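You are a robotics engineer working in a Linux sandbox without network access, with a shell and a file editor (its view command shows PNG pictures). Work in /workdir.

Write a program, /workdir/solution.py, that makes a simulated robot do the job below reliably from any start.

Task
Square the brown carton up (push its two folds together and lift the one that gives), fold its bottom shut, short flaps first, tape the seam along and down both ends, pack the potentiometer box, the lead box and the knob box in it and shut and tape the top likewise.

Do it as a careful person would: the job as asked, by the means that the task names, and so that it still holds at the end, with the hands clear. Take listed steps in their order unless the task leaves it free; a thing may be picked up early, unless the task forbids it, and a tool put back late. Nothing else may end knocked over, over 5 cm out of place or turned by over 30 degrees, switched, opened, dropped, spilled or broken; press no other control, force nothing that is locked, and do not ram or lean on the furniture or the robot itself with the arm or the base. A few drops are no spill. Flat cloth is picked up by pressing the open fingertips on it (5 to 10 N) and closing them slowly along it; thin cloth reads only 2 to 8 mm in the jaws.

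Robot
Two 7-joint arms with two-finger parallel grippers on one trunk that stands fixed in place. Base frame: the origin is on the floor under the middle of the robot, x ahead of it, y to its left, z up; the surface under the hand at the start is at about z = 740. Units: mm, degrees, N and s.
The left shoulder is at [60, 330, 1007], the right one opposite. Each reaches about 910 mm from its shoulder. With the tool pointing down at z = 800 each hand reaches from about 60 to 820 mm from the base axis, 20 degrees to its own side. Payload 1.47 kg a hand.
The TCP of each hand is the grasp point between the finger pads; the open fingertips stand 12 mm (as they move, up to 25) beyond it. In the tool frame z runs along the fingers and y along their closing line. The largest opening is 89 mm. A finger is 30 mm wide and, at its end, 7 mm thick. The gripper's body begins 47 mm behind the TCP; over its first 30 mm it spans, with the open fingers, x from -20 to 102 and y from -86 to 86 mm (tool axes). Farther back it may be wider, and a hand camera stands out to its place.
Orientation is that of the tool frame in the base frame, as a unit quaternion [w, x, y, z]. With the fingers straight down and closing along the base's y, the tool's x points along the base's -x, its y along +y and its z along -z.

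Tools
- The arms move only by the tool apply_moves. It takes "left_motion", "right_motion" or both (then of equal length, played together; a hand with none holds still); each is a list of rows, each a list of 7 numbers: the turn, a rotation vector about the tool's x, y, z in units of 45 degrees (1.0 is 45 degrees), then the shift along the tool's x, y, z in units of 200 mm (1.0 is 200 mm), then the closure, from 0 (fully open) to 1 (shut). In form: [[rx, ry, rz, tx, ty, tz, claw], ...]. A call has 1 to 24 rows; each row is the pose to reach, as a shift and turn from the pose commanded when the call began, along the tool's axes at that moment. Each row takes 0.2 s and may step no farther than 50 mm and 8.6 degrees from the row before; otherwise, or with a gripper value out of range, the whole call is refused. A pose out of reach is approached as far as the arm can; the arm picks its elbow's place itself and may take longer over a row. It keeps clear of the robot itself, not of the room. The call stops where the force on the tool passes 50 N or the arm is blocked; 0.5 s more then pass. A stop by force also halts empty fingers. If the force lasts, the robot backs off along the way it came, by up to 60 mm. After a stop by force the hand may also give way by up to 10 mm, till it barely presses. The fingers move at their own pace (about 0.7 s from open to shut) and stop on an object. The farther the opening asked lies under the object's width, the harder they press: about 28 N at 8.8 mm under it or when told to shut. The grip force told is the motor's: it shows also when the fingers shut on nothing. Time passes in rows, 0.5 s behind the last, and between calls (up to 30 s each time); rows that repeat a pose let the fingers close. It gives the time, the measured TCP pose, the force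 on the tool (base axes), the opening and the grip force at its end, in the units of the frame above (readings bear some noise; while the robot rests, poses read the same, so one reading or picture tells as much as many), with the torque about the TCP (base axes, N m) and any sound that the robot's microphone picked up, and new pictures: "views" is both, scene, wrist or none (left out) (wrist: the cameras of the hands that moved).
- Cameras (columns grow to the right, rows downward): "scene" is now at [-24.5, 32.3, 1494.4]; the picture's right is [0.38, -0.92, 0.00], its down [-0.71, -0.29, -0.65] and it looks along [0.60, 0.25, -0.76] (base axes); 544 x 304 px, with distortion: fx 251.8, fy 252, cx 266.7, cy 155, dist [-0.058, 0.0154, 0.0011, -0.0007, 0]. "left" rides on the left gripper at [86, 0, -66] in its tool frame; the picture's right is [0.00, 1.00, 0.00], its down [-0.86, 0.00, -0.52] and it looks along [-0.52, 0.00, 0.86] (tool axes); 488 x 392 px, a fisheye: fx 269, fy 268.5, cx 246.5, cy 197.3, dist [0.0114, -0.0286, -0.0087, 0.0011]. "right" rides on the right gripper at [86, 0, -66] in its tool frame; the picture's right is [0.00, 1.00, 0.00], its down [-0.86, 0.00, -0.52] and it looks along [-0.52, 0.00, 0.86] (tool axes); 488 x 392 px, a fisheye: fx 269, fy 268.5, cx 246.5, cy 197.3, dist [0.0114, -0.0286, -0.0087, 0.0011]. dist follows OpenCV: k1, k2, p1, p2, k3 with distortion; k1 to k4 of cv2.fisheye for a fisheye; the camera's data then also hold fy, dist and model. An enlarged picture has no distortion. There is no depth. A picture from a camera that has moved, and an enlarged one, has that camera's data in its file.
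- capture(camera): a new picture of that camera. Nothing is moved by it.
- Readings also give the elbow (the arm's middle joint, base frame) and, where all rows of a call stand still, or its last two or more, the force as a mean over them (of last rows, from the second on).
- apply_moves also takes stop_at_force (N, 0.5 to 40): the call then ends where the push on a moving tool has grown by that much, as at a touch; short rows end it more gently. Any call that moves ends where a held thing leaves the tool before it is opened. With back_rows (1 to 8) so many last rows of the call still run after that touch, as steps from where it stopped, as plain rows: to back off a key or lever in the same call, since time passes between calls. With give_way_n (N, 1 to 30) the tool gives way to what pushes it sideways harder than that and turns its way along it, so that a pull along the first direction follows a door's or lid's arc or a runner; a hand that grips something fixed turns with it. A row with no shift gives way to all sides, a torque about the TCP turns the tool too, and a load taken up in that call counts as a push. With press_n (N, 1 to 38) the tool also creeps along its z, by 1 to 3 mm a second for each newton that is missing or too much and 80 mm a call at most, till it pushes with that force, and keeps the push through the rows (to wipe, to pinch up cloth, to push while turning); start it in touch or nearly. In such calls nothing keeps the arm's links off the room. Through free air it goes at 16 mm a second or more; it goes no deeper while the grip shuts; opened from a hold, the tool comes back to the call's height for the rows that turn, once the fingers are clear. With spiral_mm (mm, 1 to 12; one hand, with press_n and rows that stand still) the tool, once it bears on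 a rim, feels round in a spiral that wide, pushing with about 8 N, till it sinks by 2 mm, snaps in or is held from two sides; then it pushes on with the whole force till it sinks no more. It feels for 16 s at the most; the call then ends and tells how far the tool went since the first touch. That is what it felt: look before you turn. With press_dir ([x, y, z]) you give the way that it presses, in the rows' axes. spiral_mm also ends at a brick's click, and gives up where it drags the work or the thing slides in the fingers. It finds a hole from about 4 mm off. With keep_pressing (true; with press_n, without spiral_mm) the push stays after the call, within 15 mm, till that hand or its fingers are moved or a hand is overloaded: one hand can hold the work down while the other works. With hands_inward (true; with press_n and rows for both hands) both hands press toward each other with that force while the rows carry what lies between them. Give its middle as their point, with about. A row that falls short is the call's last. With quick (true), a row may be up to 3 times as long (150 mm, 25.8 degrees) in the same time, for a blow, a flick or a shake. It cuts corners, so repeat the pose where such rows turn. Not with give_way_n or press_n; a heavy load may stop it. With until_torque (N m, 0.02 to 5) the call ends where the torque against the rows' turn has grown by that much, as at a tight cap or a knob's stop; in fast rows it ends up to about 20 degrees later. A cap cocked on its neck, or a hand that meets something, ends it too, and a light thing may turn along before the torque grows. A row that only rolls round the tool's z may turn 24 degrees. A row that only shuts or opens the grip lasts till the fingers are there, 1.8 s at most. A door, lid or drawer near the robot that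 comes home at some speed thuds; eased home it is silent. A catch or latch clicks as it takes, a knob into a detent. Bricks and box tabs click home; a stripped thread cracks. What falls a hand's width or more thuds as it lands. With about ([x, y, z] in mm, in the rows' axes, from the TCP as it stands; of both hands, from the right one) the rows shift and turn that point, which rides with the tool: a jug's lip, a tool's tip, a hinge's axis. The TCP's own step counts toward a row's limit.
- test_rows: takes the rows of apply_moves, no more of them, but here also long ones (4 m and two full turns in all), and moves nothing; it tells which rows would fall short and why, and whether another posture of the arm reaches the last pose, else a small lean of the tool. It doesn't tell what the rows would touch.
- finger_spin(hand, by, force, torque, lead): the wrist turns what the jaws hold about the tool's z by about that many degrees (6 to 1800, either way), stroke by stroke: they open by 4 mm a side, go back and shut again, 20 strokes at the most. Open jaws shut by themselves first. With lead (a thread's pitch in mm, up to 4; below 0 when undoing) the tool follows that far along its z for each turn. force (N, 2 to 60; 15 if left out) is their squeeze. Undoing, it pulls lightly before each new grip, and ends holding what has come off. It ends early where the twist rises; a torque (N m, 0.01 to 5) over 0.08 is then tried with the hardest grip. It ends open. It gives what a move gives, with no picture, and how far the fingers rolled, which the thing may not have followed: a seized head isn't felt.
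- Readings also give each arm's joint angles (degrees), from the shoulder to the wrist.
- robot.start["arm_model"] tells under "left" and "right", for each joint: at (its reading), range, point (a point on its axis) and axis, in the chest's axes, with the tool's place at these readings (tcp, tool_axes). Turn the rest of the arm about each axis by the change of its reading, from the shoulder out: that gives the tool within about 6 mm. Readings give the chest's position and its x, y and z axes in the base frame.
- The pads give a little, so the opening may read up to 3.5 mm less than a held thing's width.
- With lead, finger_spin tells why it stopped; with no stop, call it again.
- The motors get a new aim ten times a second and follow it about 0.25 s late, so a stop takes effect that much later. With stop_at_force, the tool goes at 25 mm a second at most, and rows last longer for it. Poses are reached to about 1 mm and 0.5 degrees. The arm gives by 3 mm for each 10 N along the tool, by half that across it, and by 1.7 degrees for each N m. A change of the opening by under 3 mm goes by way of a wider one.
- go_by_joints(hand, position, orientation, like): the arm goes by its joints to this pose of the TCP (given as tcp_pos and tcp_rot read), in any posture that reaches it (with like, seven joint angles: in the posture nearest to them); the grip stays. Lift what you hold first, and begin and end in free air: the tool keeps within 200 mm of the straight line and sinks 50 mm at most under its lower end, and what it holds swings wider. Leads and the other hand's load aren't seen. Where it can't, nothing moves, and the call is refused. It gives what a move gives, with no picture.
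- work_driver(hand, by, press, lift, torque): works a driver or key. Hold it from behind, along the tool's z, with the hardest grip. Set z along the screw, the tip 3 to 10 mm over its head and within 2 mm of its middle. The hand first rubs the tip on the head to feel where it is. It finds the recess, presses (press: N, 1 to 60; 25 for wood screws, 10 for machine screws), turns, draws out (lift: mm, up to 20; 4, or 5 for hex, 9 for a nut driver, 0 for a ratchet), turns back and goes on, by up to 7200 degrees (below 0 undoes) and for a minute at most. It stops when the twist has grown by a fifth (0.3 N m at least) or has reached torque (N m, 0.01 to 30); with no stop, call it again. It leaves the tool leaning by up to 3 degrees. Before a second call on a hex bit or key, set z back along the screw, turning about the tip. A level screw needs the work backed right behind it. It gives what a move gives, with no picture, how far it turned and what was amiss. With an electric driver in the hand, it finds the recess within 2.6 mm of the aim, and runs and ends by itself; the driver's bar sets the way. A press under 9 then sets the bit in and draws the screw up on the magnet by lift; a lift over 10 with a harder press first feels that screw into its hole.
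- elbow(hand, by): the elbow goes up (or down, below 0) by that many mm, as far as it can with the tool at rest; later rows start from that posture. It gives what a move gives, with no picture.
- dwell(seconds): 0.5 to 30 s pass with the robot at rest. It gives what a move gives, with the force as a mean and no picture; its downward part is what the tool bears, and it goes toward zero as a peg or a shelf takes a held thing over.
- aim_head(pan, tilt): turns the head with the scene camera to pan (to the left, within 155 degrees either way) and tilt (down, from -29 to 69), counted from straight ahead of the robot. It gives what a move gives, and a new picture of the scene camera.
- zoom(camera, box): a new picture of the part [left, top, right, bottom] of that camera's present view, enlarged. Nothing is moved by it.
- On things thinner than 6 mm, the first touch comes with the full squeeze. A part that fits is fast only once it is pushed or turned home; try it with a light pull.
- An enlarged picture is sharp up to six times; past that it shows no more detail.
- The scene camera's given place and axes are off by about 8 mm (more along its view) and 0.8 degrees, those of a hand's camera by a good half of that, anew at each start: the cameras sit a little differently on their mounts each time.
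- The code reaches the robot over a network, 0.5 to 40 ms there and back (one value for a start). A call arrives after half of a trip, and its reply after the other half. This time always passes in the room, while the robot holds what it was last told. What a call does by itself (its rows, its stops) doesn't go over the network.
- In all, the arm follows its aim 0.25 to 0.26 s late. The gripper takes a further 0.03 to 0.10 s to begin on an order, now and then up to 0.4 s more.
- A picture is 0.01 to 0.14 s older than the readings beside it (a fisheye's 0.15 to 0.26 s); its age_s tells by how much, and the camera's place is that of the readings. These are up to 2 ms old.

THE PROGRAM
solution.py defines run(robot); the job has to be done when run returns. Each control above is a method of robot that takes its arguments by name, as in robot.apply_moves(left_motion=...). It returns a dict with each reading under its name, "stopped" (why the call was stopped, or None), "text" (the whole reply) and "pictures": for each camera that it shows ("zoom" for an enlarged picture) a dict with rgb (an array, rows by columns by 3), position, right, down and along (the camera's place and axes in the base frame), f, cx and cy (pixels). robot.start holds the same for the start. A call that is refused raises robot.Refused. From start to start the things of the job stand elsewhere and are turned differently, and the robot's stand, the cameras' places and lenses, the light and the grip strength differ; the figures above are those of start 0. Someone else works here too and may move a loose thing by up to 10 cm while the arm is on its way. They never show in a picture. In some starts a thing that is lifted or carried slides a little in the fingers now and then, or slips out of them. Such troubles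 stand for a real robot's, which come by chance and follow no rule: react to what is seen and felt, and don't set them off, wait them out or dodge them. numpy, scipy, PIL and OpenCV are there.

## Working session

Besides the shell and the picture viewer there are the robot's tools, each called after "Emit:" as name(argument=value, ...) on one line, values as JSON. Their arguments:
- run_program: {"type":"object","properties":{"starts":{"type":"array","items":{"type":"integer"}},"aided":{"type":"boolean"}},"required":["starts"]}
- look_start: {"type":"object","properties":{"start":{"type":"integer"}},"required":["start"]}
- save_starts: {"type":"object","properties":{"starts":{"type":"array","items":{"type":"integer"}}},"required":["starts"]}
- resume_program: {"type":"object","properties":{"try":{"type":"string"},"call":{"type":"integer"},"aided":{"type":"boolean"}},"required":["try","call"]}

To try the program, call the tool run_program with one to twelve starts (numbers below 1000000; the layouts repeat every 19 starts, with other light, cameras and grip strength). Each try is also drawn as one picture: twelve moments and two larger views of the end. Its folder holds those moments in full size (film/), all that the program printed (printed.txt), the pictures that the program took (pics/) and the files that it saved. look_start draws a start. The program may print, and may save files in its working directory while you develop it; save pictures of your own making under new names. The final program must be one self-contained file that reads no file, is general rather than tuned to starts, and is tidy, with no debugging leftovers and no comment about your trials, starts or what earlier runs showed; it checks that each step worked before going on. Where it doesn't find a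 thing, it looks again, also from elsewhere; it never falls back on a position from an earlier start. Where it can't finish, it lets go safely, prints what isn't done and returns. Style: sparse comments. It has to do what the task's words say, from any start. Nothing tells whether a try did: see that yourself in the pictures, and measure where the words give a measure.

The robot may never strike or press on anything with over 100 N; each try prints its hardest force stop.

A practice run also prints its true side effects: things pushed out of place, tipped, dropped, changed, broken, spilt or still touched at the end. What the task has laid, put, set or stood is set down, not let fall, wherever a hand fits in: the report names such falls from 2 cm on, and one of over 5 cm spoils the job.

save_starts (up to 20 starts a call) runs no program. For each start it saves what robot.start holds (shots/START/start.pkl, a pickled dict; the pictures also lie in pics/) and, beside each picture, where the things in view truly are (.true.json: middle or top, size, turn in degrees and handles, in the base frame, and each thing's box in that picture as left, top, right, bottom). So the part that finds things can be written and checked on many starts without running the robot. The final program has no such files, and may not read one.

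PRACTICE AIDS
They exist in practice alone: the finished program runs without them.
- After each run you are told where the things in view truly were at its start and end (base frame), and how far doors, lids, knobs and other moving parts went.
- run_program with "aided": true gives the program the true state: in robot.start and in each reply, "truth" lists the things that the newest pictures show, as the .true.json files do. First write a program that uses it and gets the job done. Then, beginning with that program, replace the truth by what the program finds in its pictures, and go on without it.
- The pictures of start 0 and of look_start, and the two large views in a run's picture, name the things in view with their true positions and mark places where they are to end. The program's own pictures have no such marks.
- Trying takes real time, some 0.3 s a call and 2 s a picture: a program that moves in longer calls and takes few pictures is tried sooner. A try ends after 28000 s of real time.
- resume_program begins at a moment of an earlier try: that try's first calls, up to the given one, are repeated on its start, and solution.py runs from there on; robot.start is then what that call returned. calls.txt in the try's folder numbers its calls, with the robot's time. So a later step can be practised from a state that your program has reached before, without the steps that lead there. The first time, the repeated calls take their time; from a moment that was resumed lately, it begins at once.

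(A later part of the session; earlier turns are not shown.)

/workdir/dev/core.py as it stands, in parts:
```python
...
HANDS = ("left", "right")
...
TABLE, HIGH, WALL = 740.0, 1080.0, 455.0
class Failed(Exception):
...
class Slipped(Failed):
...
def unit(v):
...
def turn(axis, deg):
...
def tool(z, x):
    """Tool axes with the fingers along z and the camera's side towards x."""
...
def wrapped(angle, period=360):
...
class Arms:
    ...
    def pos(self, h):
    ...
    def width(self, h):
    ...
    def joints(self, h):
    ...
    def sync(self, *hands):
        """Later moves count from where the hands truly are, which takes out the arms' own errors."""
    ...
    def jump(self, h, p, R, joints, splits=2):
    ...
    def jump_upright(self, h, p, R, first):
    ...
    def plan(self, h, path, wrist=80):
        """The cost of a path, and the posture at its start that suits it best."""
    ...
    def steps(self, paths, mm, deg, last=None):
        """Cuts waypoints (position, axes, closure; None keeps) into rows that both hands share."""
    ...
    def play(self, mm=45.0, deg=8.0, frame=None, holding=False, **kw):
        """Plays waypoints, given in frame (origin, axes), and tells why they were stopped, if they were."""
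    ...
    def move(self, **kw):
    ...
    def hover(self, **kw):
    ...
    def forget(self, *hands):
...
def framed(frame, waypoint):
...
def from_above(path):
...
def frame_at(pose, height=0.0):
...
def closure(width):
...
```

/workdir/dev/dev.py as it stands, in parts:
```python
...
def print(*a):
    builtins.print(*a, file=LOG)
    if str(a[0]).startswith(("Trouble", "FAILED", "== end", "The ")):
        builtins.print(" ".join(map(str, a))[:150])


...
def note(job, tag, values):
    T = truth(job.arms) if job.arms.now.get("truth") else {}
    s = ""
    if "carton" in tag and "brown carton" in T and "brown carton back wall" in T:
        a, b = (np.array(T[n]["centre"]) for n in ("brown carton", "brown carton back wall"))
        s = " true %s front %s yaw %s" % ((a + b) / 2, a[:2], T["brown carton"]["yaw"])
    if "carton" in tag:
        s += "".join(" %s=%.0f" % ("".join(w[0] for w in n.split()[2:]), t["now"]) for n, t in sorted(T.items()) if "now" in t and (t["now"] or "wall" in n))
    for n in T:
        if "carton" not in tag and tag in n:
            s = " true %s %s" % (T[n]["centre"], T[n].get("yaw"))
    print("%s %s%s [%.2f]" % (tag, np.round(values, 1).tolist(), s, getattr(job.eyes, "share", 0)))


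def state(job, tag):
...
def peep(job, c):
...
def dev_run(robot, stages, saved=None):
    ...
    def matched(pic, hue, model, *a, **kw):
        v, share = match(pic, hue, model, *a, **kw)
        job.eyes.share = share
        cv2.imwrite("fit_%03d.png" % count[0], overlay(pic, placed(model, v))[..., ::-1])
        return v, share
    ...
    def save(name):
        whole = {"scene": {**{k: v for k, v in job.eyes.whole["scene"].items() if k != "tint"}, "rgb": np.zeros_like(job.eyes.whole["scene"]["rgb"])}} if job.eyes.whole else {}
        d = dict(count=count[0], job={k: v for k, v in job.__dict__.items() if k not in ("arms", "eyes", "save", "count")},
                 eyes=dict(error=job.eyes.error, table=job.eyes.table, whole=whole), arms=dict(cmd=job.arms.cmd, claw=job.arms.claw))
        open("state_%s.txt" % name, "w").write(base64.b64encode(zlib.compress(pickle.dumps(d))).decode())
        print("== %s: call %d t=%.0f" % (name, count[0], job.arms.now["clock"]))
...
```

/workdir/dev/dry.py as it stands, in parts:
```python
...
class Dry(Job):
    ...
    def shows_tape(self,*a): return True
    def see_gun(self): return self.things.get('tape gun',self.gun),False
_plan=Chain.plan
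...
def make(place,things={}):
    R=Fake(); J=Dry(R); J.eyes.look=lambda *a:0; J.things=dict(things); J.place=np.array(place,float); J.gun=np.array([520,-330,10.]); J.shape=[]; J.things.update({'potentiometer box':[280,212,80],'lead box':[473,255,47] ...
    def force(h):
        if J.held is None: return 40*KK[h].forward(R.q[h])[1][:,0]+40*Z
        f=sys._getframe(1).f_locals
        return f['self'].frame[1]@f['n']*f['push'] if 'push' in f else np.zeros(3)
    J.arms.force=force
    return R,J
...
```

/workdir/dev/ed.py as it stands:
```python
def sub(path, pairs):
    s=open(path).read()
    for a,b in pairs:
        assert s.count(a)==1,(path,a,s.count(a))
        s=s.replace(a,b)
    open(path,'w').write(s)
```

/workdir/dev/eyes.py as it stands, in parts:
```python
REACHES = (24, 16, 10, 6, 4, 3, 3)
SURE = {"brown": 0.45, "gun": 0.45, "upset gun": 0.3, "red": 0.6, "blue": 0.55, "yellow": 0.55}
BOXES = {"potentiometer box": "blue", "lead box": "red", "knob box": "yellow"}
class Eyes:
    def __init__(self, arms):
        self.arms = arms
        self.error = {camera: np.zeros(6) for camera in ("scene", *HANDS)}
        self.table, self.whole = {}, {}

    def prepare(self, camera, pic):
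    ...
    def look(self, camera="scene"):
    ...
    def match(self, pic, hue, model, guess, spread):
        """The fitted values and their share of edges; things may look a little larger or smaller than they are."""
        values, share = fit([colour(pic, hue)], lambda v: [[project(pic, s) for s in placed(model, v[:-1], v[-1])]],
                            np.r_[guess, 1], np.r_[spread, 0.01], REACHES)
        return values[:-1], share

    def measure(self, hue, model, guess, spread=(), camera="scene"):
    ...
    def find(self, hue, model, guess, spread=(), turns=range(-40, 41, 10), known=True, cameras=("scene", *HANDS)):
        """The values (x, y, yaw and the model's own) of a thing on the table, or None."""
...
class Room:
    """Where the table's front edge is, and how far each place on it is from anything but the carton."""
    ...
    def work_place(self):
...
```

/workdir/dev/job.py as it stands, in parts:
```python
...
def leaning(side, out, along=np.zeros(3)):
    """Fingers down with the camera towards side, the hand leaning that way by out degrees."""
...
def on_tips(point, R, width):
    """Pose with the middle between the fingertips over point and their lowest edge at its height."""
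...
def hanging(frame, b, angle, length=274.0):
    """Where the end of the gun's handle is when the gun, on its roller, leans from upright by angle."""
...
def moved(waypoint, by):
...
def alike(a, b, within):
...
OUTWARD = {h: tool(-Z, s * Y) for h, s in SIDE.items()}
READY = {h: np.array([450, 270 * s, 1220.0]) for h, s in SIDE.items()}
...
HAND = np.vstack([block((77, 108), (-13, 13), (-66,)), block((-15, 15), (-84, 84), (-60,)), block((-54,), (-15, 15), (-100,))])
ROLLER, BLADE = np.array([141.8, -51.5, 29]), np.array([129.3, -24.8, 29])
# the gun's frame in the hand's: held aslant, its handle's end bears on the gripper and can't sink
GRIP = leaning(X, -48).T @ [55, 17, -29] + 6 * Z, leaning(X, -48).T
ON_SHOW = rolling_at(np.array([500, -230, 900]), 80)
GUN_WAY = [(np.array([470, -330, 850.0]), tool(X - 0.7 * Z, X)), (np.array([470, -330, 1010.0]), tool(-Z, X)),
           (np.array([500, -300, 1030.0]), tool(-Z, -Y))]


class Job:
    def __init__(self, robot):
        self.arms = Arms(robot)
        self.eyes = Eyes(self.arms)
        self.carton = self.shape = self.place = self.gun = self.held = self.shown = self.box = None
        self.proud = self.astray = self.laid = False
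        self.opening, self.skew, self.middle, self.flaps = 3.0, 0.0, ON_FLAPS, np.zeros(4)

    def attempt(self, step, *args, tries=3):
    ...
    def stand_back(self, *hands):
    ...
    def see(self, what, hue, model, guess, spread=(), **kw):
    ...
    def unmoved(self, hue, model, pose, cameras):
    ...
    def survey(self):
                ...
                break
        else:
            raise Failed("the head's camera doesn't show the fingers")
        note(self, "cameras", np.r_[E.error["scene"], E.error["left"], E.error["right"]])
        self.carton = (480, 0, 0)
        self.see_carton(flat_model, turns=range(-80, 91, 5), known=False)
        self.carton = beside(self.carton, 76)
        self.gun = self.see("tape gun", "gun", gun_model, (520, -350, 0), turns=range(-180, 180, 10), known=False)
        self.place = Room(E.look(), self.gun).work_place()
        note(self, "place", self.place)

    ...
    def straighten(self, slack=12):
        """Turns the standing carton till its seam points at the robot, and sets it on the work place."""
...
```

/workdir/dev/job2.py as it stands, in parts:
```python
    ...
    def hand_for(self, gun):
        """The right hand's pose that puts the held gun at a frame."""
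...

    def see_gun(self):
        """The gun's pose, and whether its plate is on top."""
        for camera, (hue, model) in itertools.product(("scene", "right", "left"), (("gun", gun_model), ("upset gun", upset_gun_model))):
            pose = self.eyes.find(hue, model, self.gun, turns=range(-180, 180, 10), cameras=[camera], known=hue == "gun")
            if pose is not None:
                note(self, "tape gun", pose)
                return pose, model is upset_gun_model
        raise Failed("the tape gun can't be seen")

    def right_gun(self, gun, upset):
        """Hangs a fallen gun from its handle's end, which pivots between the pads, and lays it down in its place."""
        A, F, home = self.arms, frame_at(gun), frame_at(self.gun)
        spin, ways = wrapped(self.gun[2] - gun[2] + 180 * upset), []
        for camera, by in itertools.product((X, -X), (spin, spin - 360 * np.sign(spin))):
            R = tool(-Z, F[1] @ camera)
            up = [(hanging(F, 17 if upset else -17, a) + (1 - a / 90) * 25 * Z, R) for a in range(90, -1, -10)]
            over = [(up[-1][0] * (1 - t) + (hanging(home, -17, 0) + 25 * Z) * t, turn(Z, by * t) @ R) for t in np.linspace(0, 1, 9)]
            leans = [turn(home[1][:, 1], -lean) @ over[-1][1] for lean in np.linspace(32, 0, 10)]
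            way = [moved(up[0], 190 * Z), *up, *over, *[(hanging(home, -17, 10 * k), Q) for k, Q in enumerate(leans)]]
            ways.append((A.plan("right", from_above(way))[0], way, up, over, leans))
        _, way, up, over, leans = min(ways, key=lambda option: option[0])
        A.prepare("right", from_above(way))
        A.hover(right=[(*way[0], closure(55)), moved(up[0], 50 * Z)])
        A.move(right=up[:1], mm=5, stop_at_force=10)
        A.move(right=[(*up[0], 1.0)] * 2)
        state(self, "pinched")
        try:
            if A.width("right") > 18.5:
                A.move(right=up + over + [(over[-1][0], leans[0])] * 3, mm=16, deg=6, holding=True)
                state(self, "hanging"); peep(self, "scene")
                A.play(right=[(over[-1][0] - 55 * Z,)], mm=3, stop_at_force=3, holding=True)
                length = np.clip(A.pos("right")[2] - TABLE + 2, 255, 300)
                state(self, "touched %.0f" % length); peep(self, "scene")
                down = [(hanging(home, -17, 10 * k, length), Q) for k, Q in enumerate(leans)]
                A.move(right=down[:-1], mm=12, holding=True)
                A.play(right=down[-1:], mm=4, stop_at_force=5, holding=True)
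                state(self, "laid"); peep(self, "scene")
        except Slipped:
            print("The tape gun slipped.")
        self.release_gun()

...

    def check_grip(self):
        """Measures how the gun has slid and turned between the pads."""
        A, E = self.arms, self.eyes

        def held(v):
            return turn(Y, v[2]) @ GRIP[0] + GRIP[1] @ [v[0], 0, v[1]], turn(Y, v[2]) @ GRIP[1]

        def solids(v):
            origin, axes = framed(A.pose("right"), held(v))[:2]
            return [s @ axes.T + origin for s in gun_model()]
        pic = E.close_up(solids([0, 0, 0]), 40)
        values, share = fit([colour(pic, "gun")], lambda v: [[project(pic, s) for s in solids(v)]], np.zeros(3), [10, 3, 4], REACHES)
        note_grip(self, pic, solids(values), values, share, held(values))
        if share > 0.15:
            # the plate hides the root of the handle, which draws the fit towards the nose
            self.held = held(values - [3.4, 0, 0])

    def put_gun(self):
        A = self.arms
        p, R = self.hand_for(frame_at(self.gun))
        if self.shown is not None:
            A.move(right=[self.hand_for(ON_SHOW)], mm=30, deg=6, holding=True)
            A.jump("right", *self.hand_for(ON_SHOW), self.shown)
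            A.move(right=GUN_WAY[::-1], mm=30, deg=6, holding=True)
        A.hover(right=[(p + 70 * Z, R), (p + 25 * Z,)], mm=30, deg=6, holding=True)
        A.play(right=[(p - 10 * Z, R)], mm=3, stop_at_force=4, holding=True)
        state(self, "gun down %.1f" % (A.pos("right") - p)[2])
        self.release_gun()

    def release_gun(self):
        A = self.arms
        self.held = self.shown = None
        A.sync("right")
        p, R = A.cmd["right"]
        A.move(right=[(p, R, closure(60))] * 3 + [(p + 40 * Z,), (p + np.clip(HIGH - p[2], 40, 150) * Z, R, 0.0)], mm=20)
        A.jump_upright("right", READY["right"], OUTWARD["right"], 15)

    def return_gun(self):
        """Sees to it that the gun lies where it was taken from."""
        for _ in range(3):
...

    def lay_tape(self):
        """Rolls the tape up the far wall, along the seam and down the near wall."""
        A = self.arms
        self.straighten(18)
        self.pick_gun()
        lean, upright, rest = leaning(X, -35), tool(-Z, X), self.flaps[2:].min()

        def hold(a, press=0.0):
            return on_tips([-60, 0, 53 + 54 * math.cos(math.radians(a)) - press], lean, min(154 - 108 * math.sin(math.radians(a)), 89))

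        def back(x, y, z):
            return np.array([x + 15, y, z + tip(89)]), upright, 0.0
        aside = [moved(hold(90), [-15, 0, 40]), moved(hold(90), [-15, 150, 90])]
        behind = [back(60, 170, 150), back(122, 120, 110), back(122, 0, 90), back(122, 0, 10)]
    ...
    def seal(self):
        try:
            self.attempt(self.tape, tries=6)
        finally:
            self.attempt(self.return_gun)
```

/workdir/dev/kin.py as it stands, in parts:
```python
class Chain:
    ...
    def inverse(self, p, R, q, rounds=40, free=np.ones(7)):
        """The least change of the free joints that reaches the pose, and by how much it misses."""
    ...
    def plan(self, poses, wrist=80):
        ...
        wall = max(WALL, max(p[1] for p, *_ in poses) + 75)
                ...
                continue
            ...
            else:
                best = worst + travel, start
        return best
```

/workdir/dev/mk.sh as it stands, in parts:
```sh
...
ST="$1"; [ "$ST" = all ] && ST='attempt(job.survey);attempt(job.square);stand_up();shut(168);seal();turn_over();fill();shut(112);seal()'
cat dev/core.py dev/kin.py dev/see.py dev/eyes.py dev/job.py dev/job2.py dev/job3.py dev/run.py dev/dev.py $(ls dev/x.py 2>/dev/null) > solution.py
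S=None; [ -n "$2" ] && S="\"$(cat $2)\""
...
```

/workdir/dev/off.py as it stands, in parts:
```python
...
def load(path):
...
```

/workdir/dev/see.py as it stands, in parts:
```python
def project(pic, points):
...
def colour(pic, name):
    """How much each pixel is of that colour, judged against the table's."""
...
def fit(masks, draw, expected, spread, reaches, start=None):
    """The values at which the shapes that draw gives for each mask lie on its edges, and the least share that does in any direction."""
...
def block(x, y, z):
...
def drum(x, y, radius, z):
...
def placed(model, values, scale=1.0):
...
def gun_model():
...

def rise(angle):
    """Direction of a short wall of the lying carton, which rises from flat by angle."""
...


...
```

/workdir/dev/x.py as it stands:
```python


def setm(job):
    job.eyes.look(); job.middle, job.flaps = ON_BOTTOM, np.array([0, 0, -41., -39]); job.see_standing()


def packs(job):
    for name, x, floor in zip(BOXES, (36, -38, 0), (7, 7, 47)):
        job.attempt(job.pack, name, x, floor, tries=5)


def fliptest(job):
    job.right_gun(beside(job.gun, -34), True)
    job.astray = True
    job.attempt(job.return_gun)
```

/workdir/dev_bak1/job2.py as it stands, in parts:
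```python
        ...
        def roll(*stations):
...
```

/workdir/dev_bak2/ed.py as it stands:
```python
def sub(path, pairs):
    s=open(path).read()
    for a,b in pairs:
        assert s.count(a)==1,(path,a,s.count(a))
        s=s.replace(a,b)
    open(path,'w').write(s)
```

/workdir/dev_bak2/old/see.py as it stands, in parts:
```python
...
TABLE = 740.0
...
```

```bash
cd /workdir; python3 - <<'E'
import json,glob
for n in range(19):
    f=glob.glob('shots/%d/pics/*scene*.true.json'%n)
    if not f: print(n,'none'); continue
    T=json.load(open(f[0])); T=T.get('things',T) if isinstance(T,dict) else T
    print(n,*['%s %s %s;'%(t['name'].split()[-2][:6],[int(v) for v in t.get('centre',t.get('top',[0]))[:2]],t.get('yaw')) for t in T if t['name'] in('brown carton','red tape gun') or 'box' in t['name']])
E
grep -n -A2 "Trouble\|FAILED" runs/058_start2/log.txt | cut -c1-330 | head -50
```

```text
0 brown [515, 99] -76.0; potent [518, 340] -14.0; lead [495, 498] 79.0; knob [719, 398] -140.0; tape [521, -255] 25.0;
1 potent [474, 269] -62.0; lead [701, 204] -17.0; knob [679, 357] -95.0; tape [547, -374] 10.0;
2 brown [488, 153] -86.0; potent [382, 337] 104.0; lead [595, 304] -1.0; knob [603, 405] 16.0;
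3 brown [418, 37] -90.0; potent [280, 212] 80.0; lead [473, 255] 47.0; knob [639, 287] -114.0; tape [447, -374] 10.0;
4 brown [427, 153] -94.0; potent [356, 445] -150.0; lead [499, 401] 47.0; knob [619, 473] -107.0; tape [509, -178] -2.0;
5 potent [399, 385] -99.0; lead [393, 209] 16.0; knob [561, 241] -44.0; tape [487, -413] 10.0;
6 brown [475, 9] -77.0; potent [450, 393] 82.0; lead [447, 210] 81.0; knob [641, 286] 20.0;
7 brown [387, 84] -53.0; potent [322, 373] 36.0; lead [499, 290] 115.0; knob [621, 297] -51.0;
8 brown [392, 52] -72.0; potent [388, 383] 42.0; lead [534, 306] -93.0; knob [662, 289] -143.0; tape [505, -340] -9.0;
9 brown [593, 0] -87.0; potent [491, 197] -95.0; lead [598, 328] -76.0; knob [718, 244] -130.0; tape [591, -337] 24.0;
10 brown [618, 37] -90.0; potent [498, 227] -33.0; lead [629, 357] -179.0; knob [728, 223] -123.0; tape [647, -374] 10.0;
11 potent [377, 364] 142.0; lead [531, 295] -89.0; knob [639, 256] 141.0; tape [571, -369] 0.0;
12 brown [571, 145] -91.0; potent [525, 340] -23.0; lead [640, 471] -4.0; knob [768, 386] -93.0; tape [537, -296] 36.0;
13 brown [524, 53] -126.0; potent [292, 242] 92.0; lead [411, 292] 129.0; knob [561, 295] 147.0; tape [429, -372] 22.0;
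14 brown [382, 128] -98.0; potent [325, 390] 173.0; lead [537, 288] -113.0; knob [616, 444] 120.0;
15 brown [442, -21] -106.0; potent [440, 246] 152.0; lead [659, 374] 166.0; knob [675, 253] 17.0; tape [527, -421] 20.0;
16 brown [554, -17] -75.0; potent [438, 361] 174.0; lead [489, 243] -81.0; knob [660, 322] -27.0;
17 brown [468, 87] -90.0; potent [353, 400] 176.0; lead [492, 354] 102.0; knob [649, 271] 50.0; tape [497, -324] 10.0;
18 brown [576, 62] -87.0; potent [616, 397] 94.0; lead [715, 262] 34.0; knob [782, 390] -137.0;
61:Trouble: go_by_joints was refused: it found no way there; nothing moved
62-    at tape:1302 lay_tape:1266 come_in:1453 prepare:128 jump:109 jump:110 jump:104 counted:1579 call:92 call 171
63-  trouble t=283 l e[1, -1, 5] F[0.7, -0.6, 8.0] w43 r e[0, 0, 0] F[0.1, 0.0, -3.9] w22
--
74:Trouble: go_by_joints was refused: it found no way there; nothing moved
75-    at tape:1302 lay_tape:1266 come_in:1453 prepare:128 jump:109 jump:110 jump:104 counted:1579 call:92 call 207
76-  trouble t=343 l e[0, 0, 5] F[1.2, -0.6, 7.3] w45 r e[0, 0, 0] F[0.7, -0.1, -3.0] w22
--
87:Trouble: go_by_joints was refused: it found no way there; nothing moved
88-    at tape:1302 lay_tape:1266 come_in:1453 prepare:128 jump:109 jump:110 jump:104 counted:1579 call:92 call 245
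89-  trouble t=404 l e[1, -3, 5] F[0.5, 0.0, 7.5] w47 r e[0, 0, 0] F[0.0, 0.7, -4.4] w22
--
184:Trouble: a move was stopped: stopped in row 3 (left hand): the held thing left the tool; the commanded pose is now the measured one
185-    at pack:1412 move:189 call 458
186-  trouble t=765 l e[0, 0, 0] F[-0.8, 0.6, -0.2] w0 r e[0, 0, -1] F[-0.6, 0.0, 0.3] w89
--
222:Trouble: go_by_joints was refused: it found no way there; nothing moved
223-    at tape:1302 lay_tape:1266 come_in:1453 prepare:128 jump:109 jump:110 jump:104 counted:1579 call:92 call 542
224-  trouble t=909 l e[2, -2, 4] F[-1.4, 0.4, 9.0] w46 r e[0, 0, 0] F[0.1, 0.4, -2.8] w22
--
235:Trouble: go_by_joints was refused: it found no way there; nothing moved
236-    at tape:1302 lay_tape:1266 come_in:1453 prepare:128 jump:109 jump:110 jump:104 counted:1579 call:92 call 578
237-  trouble t=968 l e[1, -1, 4] F[1.0, -0.4, 6.9] w46 r e[0, 0, 0] F[-0.1, 0.4, -4.4] w22
--
244:Trouble: a move was stopped: stopped in row 15 (right hand): the held thing left the tool; the commanded pose is now the measured one
245-    at tape:1302 lay_tape:1251 pick_gun:1191 move:189 call 604
246-  trouble t=1013 l e[0, 0, 0] F[-1.2, 0.3, 0.1] w89 r e[0, 0, 0] F[-0.4, -0.4, -0.2] w0
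--
250:Trouble: go_by_joints was refused: it found no way there; nothing moved
251-    at tape:1302 lay_tape:1251 pick_gun:1187 grip_gun:1170 prepare:128 jump:110 jump:110 jump:104 counted:1579 call:92 call 618
252-  trouble t=1023 l e[0, 0, 0] F[-0.3, 1.3, 0.1] w89 r e[0, 0, 0] F[1.2, 0.0, -0.9] w89
--
256:Trouble: go_by_joints was refused: it found no way there; nothing moved
257-    at tape:1302 lay_tape:1251 pick_gun:1187 grip_gun:1170 prepare:128 jump:110 jump:110 jump:104 counted:1579 call:92 call 632
258-  trouble t=1032 l e[0, 0, 0] F[0.3, -0.4, -1.1] w89 r e[0, 0, 0] F[0.0, 0.2, -0.2] w89
--
262:Trouble: go_by_joints was refused: it found no way there; nothing moved
263-    at tape:1302 lay_tape:1251 pick_gun:1187 grip_gun:1170 prepare:128 jump:110 jump:110 jump:104 counted:1579 call:92 call 646
264-  trouble t=1042 l e[0, 0, 0] F[-0.2, 0.0, -0.2] w89 r e[0, 0, 0] F[-0.3, -0.8, 0.1] w89
--
268:Trouble: go_by_joints was refused: it found no way there; nothing moved
269-    at return_gun:1243 grip_gun:1170 prepare:128 jump:110 jump:110 jump:104 counted:1579 call:92 call 662
270-  trouble t=1051 l e[0, 0, 0] F[0.0, -0.2, -0.4] w89 r e[0, 0, 0] F[0.6, 0.5, 0.1] w89
--
274:Trouble: go_by_joints was refused: it found no way there; nothing moved
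275-    at return_gun:1243 grip_gun:1170 prepare:128 jump:110 jump:110 jump:104 counted:1579 call:92 call 678
276-  trouble t=1061 l e[0, 0, 0] F[0.5, -0.2, 0.6] w89 r e[0, 0, 0] F[-0.1, -0.7, 0.6] w89
--
280:Trouble: go_by_joints was refused: it found no way there; nothing moved
281-    at return_gun:1243 grip_gun:1170 prepare:128 jump:110 jump:110 jump:104 counted:1579 call:92 call 694
```

```bash
cd /workdir; cat > /tmp/d.py <<'E'
import sys; sys.argv=['x','17']
exec(open('/workdir/dev/dry.py').read().split("if __name__")[0])
from multiprocessing import Pool
R,J=make((515,35)); A=J.arms; K=A.chain['right']
def follow(path,q):
    worst=0; j4=0; j5=0
    for p,Rm,_ in A.steps({'right':path},30,8,{'right':(*path[0][:2],0.)})['right']:
        q,m=K.inverse(p,Rm,q,6); worst=max(worst,m); j4=max(j4,q[3]); j5=max(j5,abs(q[4]))
    return q,worst,j4,j5
def ev(a):
    g,var=a
    p,Rm=J.hand_for(frame_at(g)); fw=frame_at(g)[1][:,0]
    W=[(np.array([var[0],-330,var[1]]),GUN_WAY[0][1]),(np.array([var[2],-330,1010.]),GUN_WAY[1][1]),GUN_WAY[2]]
    path=[(p+var[3]*Z+var[4]*fw,Rm),(p+45*Z,Rm),(p,Rm),(p+70*Z,Rm),*W,J.hand_for(ON_SHOW)]
    c,q=A.plan('right',path,-50)
    if q is None: return '%s none'%(g,)
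    e,m,j4,j5=follow(path,q)
    return '%s c%4.0f q%s end%s miss %.0f j4 %.0f j5 %.0f'%(np.array(g),c,q,e,m,j4,j5)
G=[(521,-255,25),(547,-374,10),(499,-274,10),(466,-338,5),(447,-374,10),(509,-178,-2),(487,-413,10),(464,-400,16),(566,-402,1),(505,-340,-9),(647,-374,10),(537,-296,36),(429,-372,22),(527,-421,20),(497,-324,10),(440,-300,0)]
if __name__=='__main__':
  for var in eval(open('/tmp/var').read()):
    print(var)
    with Pool(8) as P: print('\n'.join(P.map(ev,[(g,var) for g in G])))
E
echo "[(470,850,470,120,0),(540,850,520,110,50)]" > /tmp/var; nproc; time python3 /tmp/d.py
```

```text
2
(470, 850, 470, 120, 0)
[ 521 -255   25] c  96 q[ 70. -37. -66. 168.  34. -21. -67.] end[122. -42. -93.  81. 174. -71. -75.] miss 1 j4 169 j5 174
[ 547 -374   10] c 100 q[-20.   1. -14. 157. -64. -36.  26.] end[ -9. -13.   1. 117.  44.  77.  67.] miss 0 j4 172 j5 64
[ 499 -274   10] c  97 q[ 90. -52. -68. 170.  59. -53. -75.] end[122. -43. -92.  81. 173. -71. -74.] miss 0 j4 172 j5 173
[ 466 -338    5] c 172 q[ 70. -57. -59. 176.  64. -49. -83.] end[122. -43. -91.  81. 173. -71. -74.] miss 0 j4 179 j5 173
[ 447 -374   10] c 133 q[  0. -19. -53. 173. -82. -27.  21.] end[-53. -16.  38. 116.  53.  85.  61.] miss 1 j4 176 j5 82
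[ 509 -178   -2] c 101 q[ 30.  -1.  18. 160.  69. -37. -26.] end[ -8. -13.  -0. 117.  44.  77.  67.] miss 0 j4 172 j5 69
[ 487 -413   10] c 101 q[-30.  -1. -20. 160. -81. -40.  28.] end[ -3. -13.  -4. 117.  43.  77.  68.] miss 0 j4 173 j5 81
[ 464 -400   16] c 105 q[-10.  -1. -45. 159. -91. -44.  29.] end[-37. -14.  25. 117.  50.  82.  63.] miss 1 j4 173 j5 91
[ 566 -402    1] c 100 q[-20.   1.  -9. 159. -45. -32.  19.] end[ -3. -13.  -4. 117.  43.  77.  68.] miss 0 j4 172 j5 45
[ 505 -340   -9] c 129 q[ 30. -14. -15. 175.  39. -34. -20.] end[-46. -15.  33. 116.  51.  84.  62.] miss 0 j4 176 j5 51
[ 647 -374   10] c 100 q[-30.  14.   5. 138. -62. -28.  33.] end[ -2. -13.  -5. 117.  43.  76.  68.] miss 0 j4 172 j5 62
[ 537 -296   36] c  85 q[  90.  -25. -119.  137. -116.  -26.   52.] end[ 88. -61. -64. 120. -21.  64. 117.] miss 0 j4 166 j5 149
[ 429 -372   22] c 105 q[  30.  -25.  -86.  158. -121.  -26.   46.] end[ 95. -73. -61. 118. -35.  71. 128.] miss 0 j4 167 j5 150
[ 527 -421   20] c 101 q[-30.  12. -18. 142. -93. -47.  37.] end[ -2. -13.  -5. 117.  43.  77.  68.] miss 0 j4 172 j5 93
[ 497 -324   10] c 107 q[-10. -12. -18. 173. -51. -32.  16.] end[-10. -13.   2. 117.  45.  78.  67.] miss 0 j4 174 j5 51
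[ 440 -300    0] c 202 q[ 164.   45. -132.  174.  125.    8.  -87.] end[ 104.   25. -126.  115.   61.   94.   56.] miss 1 j4 174 j5 169
(540, 850, 520, 110, 50)
[ 521 -255   25] c  30 q[-10.   6.  -5. 154. -57. -35.  23.] end[ -8. -13.   0. 117.  44.  77.  67.] miss 0 j4 164 j5 57
[ 547 -374   10] c  30 q[-20.   9.  -7. 150. -56. -34.  25.] end[ -4. -13.  -3. 117.  44.  77.  68.] miss 0 j4 161 j5 56
[ 499 -274   10] c 117 q[ 10.  -3. -13. 167. -17. -33.   5.] end[-22. -13.  12. 117.  47.  79.  65.] miss 0 j4 175 j5 47
[ 466 -338    5] c 174 q[ 80. -46. -72. 169.  51. -45. -71.] end[122. -42. -93.  81. 174. -71. -75.] miss 1 j4 180 j5 174
[ 447 -374   10] c 121 q[  0.  -5. -39. 168. -61. -36.  16.] end[-30. -13.  19. 117.  48.  81.  64.] miss 0 j4 175 j5 61
[ 509 -178   -2] c  31 q[ 30.   6.  10. 154.  59. -36. -24.] end[ -9. -13.   1. 117.  44.  77.  67.] miss 0 j4 165 j5 59
[ 487 -413   10] c  37 q[-20.   5. -21. 155. -69. -40.  26.] end[-16. -13.   7. 117.  46.  78.  66.] miss 0 j4 166 j5 69
[ 464 -400   16] c  40 q[-20.   5. -24. 156. -79. -43.  27.] end[-18. -13.   9. 117.  46.  79.  66.] miss 0 j4 166 j5 79
[ 566 -402    1] c  35 q[-10.   9. -14. 150. -41. -32.  21.] end[-20. -13.  11. 117.  46.  79.  66.] miss 0 j4 161 j5 46
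[ 505 -340   -9] c 117 q[-10.  -3.  15. 167.  19. -33.  -6.] end[ 21. -14. -25. 118.  38.  73.  71.] miss 0 j4 175 j5 38
[ 647 -374   10] c  34 q[-40.  22.  21. 132. -49. -21.  20.] end[ 18. -14. -23. 118.  39.  74.  71.] miss 0 j4 159 j5 49
[ 537 -296   36] c  35 q[-10.  17. -16. 136. -87. -45.  38.] end[-20. -13.  11. 117.  46.  79.  66.] miss 0 j4 159 j5 87
[ 429 -372   22] c  56 q[-10.   2. -37. 160. -86. -45.  25.] end[-25. -13.  15. 117.  47.  80.  65.] miss 0 j4 169 j5 86
[ 527 -421   20] c  31 q[-30.  16. -11. 137. -87. -43.  38.] end[  5. -13. -11. 118.  42.  75.  69.] miss 0 j4 160 j5 87
[ 497 -324   10] c  96 q[ 10.  -1. -29. 165. -39. -34.  13.] end[-29. -13.  18. 117.  48.  81.  65.] miss 1 j4 173 j5 48
[ 440 -300    0] c1190 q[ 90. -37. -68. 174.  53. -54. -52.] end[-39. -14.  27. 117.  50.  82.  63.] miss 49 j4 180 j5 66
real	0m11.991s
user	0m19.709s
sys	0m0.276s
```

```bash
cd /workdir; cp -r dev dev_bak3; python3 - <<'E'
import sys; sys.path.insert(0,'dev')
from ed import sub
sub('dev/see.py',[('''def rise(angle):''','''def edgewise_gun_model(side, pitch):
    """The gun on its edge, with its hub to the left (side 1) or right and its nose dipped by pitch."""
    parts = [(s - 29 * Z) @ (turn(Y, pitch) @ turn(X, -90 * side)).T for s in gun_model() + [drum(141.8, -51.5, 12, (4, 54))]]
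    return lambda: [s - np.vstack(parts)[:, 2].min() * Z for s in parts[:2]]


def rise(angle):''')])
sub('dev/kin.py',[('''                best = worst + travel, start
''','''                best = min(best, (worst + travel + 200 * (q[5] < 0), start), key=lambda option: option[0])
''')])
sub('dev/eyes.py',[('''        self.table, self.whole = {}, {}
''','''        self.table, self.whole, self.share = {}, {}, 0.0
'''),('''        values, share = fit([colour(pic, hue)], lambda v: [[project(pic, s) for s in placed(model, v[:-1], v[-1])]],
                            np.r_[guess, 1], np.r_[spread, 0.01], REACHES)
        return values[:-1], share
''','''        values, self.share = fit([colour(pic, hue)], lambda v: [[project(pic, s) for s in placed(model, v[:-1], v[-1])]],
                                 np.r_[guess, 1], np.r_[spread, 0.01], REACHES)
        return values[:-1], self.share
'''),('"upset gun": 0.3','"fallen gun": 0.25')])
sub('dev/job.py',[('''GUN_WAY = [(np.array([470, -330, 850.0]), tool(X - 0.7 * Z, X)), (np.array([470, -330, 1010.0]), tool(-Z, X)),
           (np.array([500, -300, 1030.0]), tool(-Z, -Y))]
''','''GUN_WAY = [(np.array([540, -330, 850.0]), tool(X - 0.7 * Z, X)), (np.array([520, -330, 1010.0]), tool(-Z, X)),
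           (np.array([500, -300, 1030.0]), tool(-Z, -Y))]
FALLEN = [(upset_gun_model, 0), (edgewise_gun_model(1, -21), 1), (edgewise_gun_model(1, 50), 1), (edgewise_gun_model(-1, -7), -1)]
'''),('''ROLLER, BLADE =''','''WRIST = block((-45, 45), (-50, 50), (-150, -250))
ROLLER, BLADE ='''),
('''        self.place = Room(E.look(), self.gun).work_place()
''','''        room = Room(E.look(), self.gun)
        self.place, self.clearing = room.work_place(), (max(room.edge + 175, 520), -260)
'''),('self.carton = self.shape = self.place = self.gun','self.carton = self.shape = self.place = self.clearing = self.gun')])
s=open('dev/job2.py').read()
i=s.index('    def see_gun(self):'); j=s.index('    def check_grip(self):')
s=s[:i]+'''    def see_gun(self):
        """The gun's pose, the model that it fits and, if it stands on its edge, the side that its hub is on."""
        for camera in ("scene", "right", "left"):
            fits = []
            for model, side in [(gun_model, 0), *FALLEN]:
                sound = model is gun_model
                pose = self.eyes.find("gun" if sound else "fallen gun", model, self.gun, turns=range(-180, 180, 10), known=sound, cameras=[camera])
                if pose is not None:
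                    note(self, "tape gun", np.r_[pose, len(fits), side, sound])
                    fits.append((self.eyes.share, pose, model, side))
                    if self.eyes.share > 0.6:
                        break
            if fits:
                return max(fits, key=lambda found: found[0])[1:]
        raise Failed("the tape gun can't be seen")

    def tidy_gun(self):
        """Gives the gun's pose once it lies in its place, hub up."""
        for _ in range(9):
            self.stand_back()
            gun, model, side = self.see_gun()
            if model is gun_model:
                moved_by_others = not self.astray and not alike(gun, self.gun, 25)
                if moved_by_others and self.arms.plan("right", self.gun_way(gun), -50)[0] < 120:
                    self.gun = gun
                if alike(gun, self.gun, 25):
                    self.astray = False
                    return gun
            self.astray = True
            level = np.r_[self.clearing, gun[2] + wrapped(self.gun[2] - gun[2], 360 if model is gun_model else 180)]
            if side:
                self.topple_gun(placed(model, gun)[0].mean(0), frame_at(gun)[1], side)
            elif model is gun_model:
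                self.drag_gun(gun, -17, [level] * (not alike(gun, self.gun, 80)) + [np.r_[self.gun[:2], level[2]]])
            elif alike(gun, level, 50):
                self.right_gun(gun)
            else:
                self.drag_gun(gun, 17, [level])
        raise Failed("the tape gun isn't back in its place")

    def stances(self, point, along):
        """Hands and tool axes for closing across a direction at a point, the upright ones first."""
        for lean, h, camera in itertools.product((0, 15, 30), HANDS[::-1], (along, -along)):
            inward = unit((self.arms.chain[h].point[0] - point) * [1, 1, 0])
            yield h, leaning(camera, 0, math.tan(math.radians(lean)) * inward)

    def reach_gun(self, ways):
        """Goes to the start of the first of the (hand, waypoints) that the arm follows well and clear of the carton."""
        A, F = self.arms, frame_at(self.carton)
        for h, way in ways:
            hand = (np.vstack([np.r_[HAND, WRIST] @ w[1].T + w[0] for w in way]) - F[0]) @ F[1]
            gap = (np.abs(hand) - [114, 80, self.middle + 105]).max(1).min()
            if gap > 0 and hand[:, 2].min() > 55 and A.plan(h, from_above(way))[0] < 150:
                note(self, "reach " + h, np.r_[len(way), way[0][1][:, 2] * 10])
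                A.prepare(h, from_above(way))
                A.hover(**{h: way[:1]})
                return h, way[1:]
        raise Failed("the tape gun lies out of reach")

    def topple_gun(self, roll, axes, side):
        """Pushes a gun that stands on its edge over, if it can be onto its plate."""
        def push(R, hub):
            return [on_tips(np.r_[roll[:2], TABLE + z] + y * hub, R, 0) for y, z in ((62, 200), (62, 84), (-25, 84), (-25, 200))]
        h, way = self.reach_gun((h, push(R, s * axes[:, 1])) for s in (side, -side) for h, R in self.stances(roll, axes[:, 0]))
        self.arms.move(**{h: way}, stop_at_force=12)

    def drag_gun(self, gun, b, goals):
        """Slides the gun by its handle, which lies at b, out from the carton and through the goals, as far as a hand can follow."""
        A, (origin, axes) = self.arms, frame_at(gun)
        leftmost = origin[1] + (block((-153, 155), (-62, 62), (0,)) @ axes[1]).max()
        clear = gun - max(leftmost - self.carton[1] + 100, 0) * Y * (gun[1] > self.gun[1] + 40)
        stops = [gun, clear, np.r_[goals[0][:2], gun[2]], *goals]
        frames = [frame_at(pose) for p, q in zip(stops, stops[1:]) for pose in np.linspace(p, q, 1 + math.ceil(np.abs((q - p) * [1, 1, 2]).max() / 25))[1:]]

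        def slide(a, R, share):
            grip = on_tips(np.array([a, b, 10.0]), axes.T @ R, 55)
            first, *way = [framed(frame, grip) for frame in [(origin, axes), *frames[:math.ceil(share * len(frames))]]]
            return [moved(first, 160 * Z), first, *way, moved(way[-1], 120 * Z)]
        h, (grip, *way, above) = self.reach_gun((h, slide(a, R, share)) for share in (1, 0.65, 0.4, 0.2)
                                                for h, R in self.stances(origin, axes[:, 0]) for a in (-80, -125))
        A.hover(**{h: [moved(grip, 60 * Z)]})
        A.move(**{h: [grip]}, mm=5, stop_at_force=10)
        A.move(**{h: [(*grip[:2], 1.0)] * 2})
        state(self, "pinched")
        if A.width(h) > 15:
            A.play(**{h: [moved(w[:2], 3 * Z) for w in way]}, stop_at_force=15, holding=True)
        state(self, "dragged")
        A.forget(h)
        A.move(**{h: [(None, None, closure(55))] * 3 + [(A.cmd[h][0] + 120 * Z,)]}, mm=20)

    def right_gun(self, gun):
        """Hangs an upset gun from its handle's end, which pivots between the pads, and lays it down in its place."""
        A, F, home = self.arms, frame_at(gun), frame_at(self.gun)
        spin, ways = wrapped(self.gun[2] - gun[2] + 180), []
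        for camera, by in itertools.product((X, -X), (spin, spin - 360 * np.sign(spin))):
            R = tool(-Z, F[1] @ camera)
            up = [(hanging(F, 17, a) + (1 - a / 90) * 25 * Z, R) for a in range(90, -1, -10)]
            over = [(up[-1][0] * (1 - t) + (hanging(home, -17, 0) + 25 * Z) * t, turn(Z, by * t) @ R) for t in np.linspace(0, 1, 9)]
            leans = [turn(home[1][:, 1], -lean) @ over[-1][1] for lean in np.linspace(32, 0, 10)]
            way = [moved(up[0], 190 * Z), *up, *over, *[(hanging(home, -17, 10 * k), Q) for k, Q in enumerate(leans)]]
            ways.append((A.plan("right", from_above(way))[0], way, up, over, leans))
        _, way, up, over, leans = min(ways, key=lambda option: option[0])
        note(self, "right gun cost", [_, spin])
        A.prepare("right", from_above(way))
        A.hover(right=[(*way[0], closure(55)), moved(up[0], 50 * Z)])
        A.move(right=up[:1], mm=5, stop_at_force=10)
        A.move(right=[(*up[0], 1.0)] * 2)
        state(self, "pinched")
        try:
            if abs(A.width("right") - 22) < 4:
                A.move(right=up + over + [(over[-1][0], leans[0])] * 3, mm=16, deg=6, holding=True)
                state(self, "hanging"); peep(self, "scene")
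                A.play(right=[(over[-1][0] - 55 * Z,)], mm=3, stop_at_force=3, holding=True)
                length = np.clip(A.pos("right")[2] - TABLE + 2, 255, 300)
                state(self, "touched %.0f" % length)
                down = [(hanging(home, -17, 10 * k, length), Q) for k, Q in enumerate(leans)]
                A.move(right=down[:-1], mm=12, holding=True)
                A.play(right=down[-1:], mm=4, stop_at_force=5, holding=True)
                state(self, "laid")
        except Slipped:
            print("The tape gun slipped.")
        finally:
            self.release_gun()

    def gun_way(self, gun):
        """The hand's way down to the lying gun and up with it, forward so that the wrist stays off the shoulder."""
        F = frame_at(gun)
        p, R = self.hand_for(F)
        return [(p + F[1] @ by, R) for by in ([70, 0, 100], [12, 0, 42], [0, 0, 0], [10, 0, 25], [60, 0, 65])] + GUN_WAY + [self.hand_for(ON_SHOW)]

    def grip_gun(self):
        """Grips the gun, and gives the way up."""
        A = self.arms
        for _ in range(4):
            gun = self.tidy_gun()
            above, near, grip, *up = way = self.gun_way(gun)
            A.prepare("right", way, wrist=-50)
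            A.hover(right=[(*near, closure(60))])
            if self.unmoved("gun", gun_model, gun, ("right", "scene")):
                A.move(right=[grip], mm=5, stop_at_force=10)
                A.move(right=[(*grip, 1.0)] * 2)
                state(self, "gripped")
                if abs(A.width("right") - 22) < 4:
                    self.held, self.astray = GRIP, True
                    return up
                A.move(right=[(*grip, closure(60))] * 2 + [near])
            A.move(right=[above])
        raise Failed("the tape gun can't be gripped")

    def pick_gun(self):
        A, way = self.arms, self.grip_gun()
        A.move(right=way[:1], mm=10, holding=True)
        A.hover(right=way[1:] + way[-1:] * 2, mm=30, deg=6, holding=True)
        A.forget("right")
        self.shown = A.joints("right")
        self.check_grip()

'''+s[j:]
i=s.index('    def put_gun(self):'); j=s.index('    def lay_tape(self):')
s=s[:i]+'''    def put_gun(self):
        A = self.arms
        _, _, (p, R), *way = self.gun_way(self.gun)
        if self.shown is not None:
            A.move(right=way[-1:], mm=30, deg=6, holding=True)
            A.jump("right", *way[-1], self.shown)
            A.move(right=GUN_WAY[::-1], mm=30, deg=6, holding=True)
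        A.hover(right=way[1::-1], mm=30, deg=6, holding=True)
        A.play(right=[(p + 8 * Z, R), (p - 10 * Z, R)], mm=3, stop_at_force=4, holding=True)
        state(self, "gun down %.1f" % (A.pos("right") - p)[2])
        self.release_gun()

    def release_gun(self):
        A = self.arms
        self.held = self.shown = None
        A.sync("right")
        p, R = A.cmd["right"]
        away = np.clip(HIGH - p[2], 40, 110) * Z + 70 * R[:, 2] * [1, 1, 0] * (p[2] < 800)
        A.move(right=[(p, R, closure(60))] * 3 + [(p + 40 * Z + 0.15 * away * [1, 1, 0],), (p + away, R, 0.0)], mm=20)
        A.jump_upright("right", READY["right"], OUTWARD["right"], 15)

'''+s[j:]
s=s.replace('''        self.straighten(18)
        self.pick_gun()
''','''        if self.astray:
            self.tidy_gun()
        self.straighten(18)
        self.pick_gun()
''').replace('self.attempt(self.return_gun)','self.attempt(self.tidy_gun)')
open('dev/job2.py','w').write(s)
sub('dev/dry.py',[("return self.things.get('tape gun',self.gun),False","return self.things.get('tape gun',self.gun),gun_model,0"),("J.shape=[];","J.shape=[]; J.clearing=(540,-260);")])
sub('dev/dev.py',[("        job.eyes.share = share\n","")])
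s=open('/tmp/d.py').read()
i=s.index("    p,Rm=J.hand_for"); j=s.index("    c,q=")
s=s[:i]+"    path=J.gun_way(g)\n"+s[j:]
open('/tmp/d.py','w').write(s)
E
echo "[0]" > /tmp/var; python3 /tmp/d.py; python3 dev/dry.py 17 '[(515,35)]'; ls runs/056_start3/pics | tail -22 | grep png | tr '\n' ' '
```

```text
0
[ 521 -255   25] c  29 q[-10.  10.  -1. 151. -51. -35.  19.] end[-10. -13.   2. 117.  45.  78.  67.] miss 0 j4 161 j5 51
[ 547 -374   10] c  29 q[-20.  13.  -5. 147. -51. -34.  22.] end[ -7. -13.  -1. 117.  44.  77.  67.] miss 0 j4 159 j5 51
[ 499 -274   10] c  74 q[ 20.   3. -22. 163. -17. -35.   7.] end[-29. -13.  18. 117.  48.  80.  65.] miss 1 j4 171 j5 48
[ 466 -338    5] c 121 q[ 20.  -2. -36. 169. -25. -37.   6.] end[-32. -13.  21. 117.  49.  81.  64.] miss 0 j4 175 j5 49
[ 447 -374   10] c  90 q[  0.   1. -34. 166. -55. -40.  15.] end[-28. -13.  18. 117.  48.  80.  65.] miss 0 j4 172 j5 55
[ 509 -178   -2] c  30 q[ 30.  10.   7. 151.  54. -36. -21.] end[ -7. -13.  -1. 117.  44.  77.  67.] miss 0 j4 161 j5 54
[ 487 -413   10] c  30 q[-30.   9.  -7. 154. -63. -39.  22.] end[  7. -13. -13. 118.  41.  75.  69.] miss 0 j4 162 j5 63
[ 464 -400   16] c  30 q[-30.   8. -10. 154. -73. -42.  24.] end[  6. -13. -12. 118.  42.  75.  69.] miss 0 j4 162 j5 73
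[ 566 -402    1] c  36 q[-20.  13.  -2. 147. -35. -31.  15.] end[ -2. -13.  -6. 117.  43.  76.  68.] miss 0 j4 159 j5 43
[ 505 -340   -9] c  74 q[-10.   3.  14. 163.  18. -35.  -7.] end[ 21. -14. -25. 118.  39.  73.  71.] miss 0 j4 171 j5 39
[ 647 -374   10] c  30 q[-30.  25.  12. 127. -52. -23.  26.] end[ -9. -13.   1. 117.  44.  78.  67.] miss 0 j4 159 j5 52
[ 537 -296   36] c  34 q[-12.  20. -11. 134. -84. -43.  37.] end[-20. -13.  10. 117.  46.  79.  66.] miss 0 j4 159 j5 84
[ 429 -372   22] c  34 q[-20.   6. -22. 159. -79. -45.  22.] end[-15. -13.   6. 117.  45.  78.  66.] miss 0 j4 165 j5 79
[ 527 -421   20] c  30 q[-30.  19.  -8. 135. -83. -41.  36.] end[  2. -13.  -9. 118.  42.  76.  68.] miss 0 j4 159 j5 83
[ 497 -324   10] c  60 q[  0.   4. -16. 162. -35. -36.  13.] end[-22. -13.  12. 117.  47.  79.  65.] miss 1 j4 169 j5 47
[ 440 -300    0] c 466 q[-30.  -8.  33. 176.  -2. -37.   6.] end[ 33. -16. -35. 118.  35.  71.  74.] miss 15 j4 180 j5 35
place (515, 35)
begin        wall 541 lim 720 734 miss   0 gap 256 mast 243 low 1291 sink 1046 step  0   13s 5 calls 
pop          wall 438 lim 338 743 miss   1 gap 180 mast 181 low 1009 sink 1080 step 18   29s 12 calls 
overfold     wall 449 lim 338 446 miss   0 gap 173 mast 181 low 1015 sink 1080 step 13   53s 14 calls 
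stand        wall 438 lim 121 418 miss   1 gap 158 mast 159 low  969 sink 1080 step 28   78s 33 calls 
shut         wall 438 lim 338 739 miss   1 gap  11 mast 212 low 1120 sink 1080 step 12   46s 18 calls 
tape         wall 443 lim 111 415 miss   1 gap  61 mast 151 low  872 sink  873 step 15  120s 54 calls 
turn         wall 438 lim 432 111 miss   1 gap 158 mast 174 low  965 sink 1080 step 31   78s 33 calls 
fill         wall 438 lim 107 754 miss   1 gap  74 mast 147 low 1025 sink 1080 step 18  120s 47 calls 
shut         wall 438 lim 338 736 miss   1 gap  23 mast 151 low 1073 sink 1078 step 11   56s 21 calls 
tape         wall 451 lim 106 409 miss   1 gap  61 mast 154 low  872 sink  873 step 15  121s 54 calls 
190_left.png 191_left.png 192_zoom.png 193_left.png 194_zoom.png 195_left.png 196_zoom.png 197_scene.png 198_left.png 199_right.png 200_scene.png fill         j4 167
tape         j4 171
```

```bash
cd /workdir; cat >> dev/x.py <<'E'


def drops(job):
    """dev: lets the gun go at random rows of its way out, three times a seal"""
    rng = np.random.default_rng(int(abs(job.gun[0] * 100)) + 1)
    S = dict(left=0, rows=None, middle=None)
    call, grip = job.arms.call, job.grip_gun
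    def gripping():
        up = grip()
        if S["middle"] != job.middle:
            S["middle"], S["left"] = job.middle, 3
        if S["left"]:
            S["left"] -= 1; S["rows"] = S["k"] = int(rng.integers(3, 56))
        return up
    def calling(name, **kw):
        if name == "apply_moves" and "right_motion" in kw and S["rows"] is not None:
            if job.held is None:
                S["rows"] = None
            elif len(kw["right_motion"]) >= S["rows"]:
                rows, k = kw["right_motion"][:23], S["rows"]
                rows = rows[:k - 1] + [r[:6] + [closure(32)] for r in (rows + rows[-1:])[k - 1:k + 1]]
                S["rows"] = None
                call(name, **{**kw, "right_motion": rows})
                job.arms.sync("right")
                call(name, right_motion=[[0] * 6 + [1.0]] * 2); job.arms.claw["right"] = 1.0
                print("DROP row", S["k"], job.arms.pos("right"), job.arms.width("right"))
                raise Slipped("dev drop %d" % S["k"])
            else:
                S["rows"] -= len(kw["right_motion"])
        return call(name, **kw)
    job.arms.call, job.grip_gun = calling, gripping
E
python3 - <<'E'
import sys; sys.path.insert(0,'/workdir/dev')
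from ed import sub
sub('/workdir/dev/dev.py',[('''s = " true %s %s" % (T[n]["centre"], T[n].get("yaw"))''','''s = " true %s %s %s" % (T[n]["centre"], T[n].get("yaw"), T[n].get("handles", ""))'''),
('if k not in ("arms", "eyes", "save", "count")','if k not in ("arms", "eyes", "save", "count", "grip_gun")'),
('''    if str(a[0]).startswith(("Trouble", "FAILED", "== end", "The ")):''','''    if str(a[0]).startswith(("Trouble", "FAILED", "== end", "The ")) and "dev drop" not in str(a[0]):''')])
E
dev/mk.sh 'attempt(job.survey);drops(job);attempt(job.square);stand_up();shut(168);seal();turn_over();fill();shut(112);seal()'
```

```text
(no output)
```

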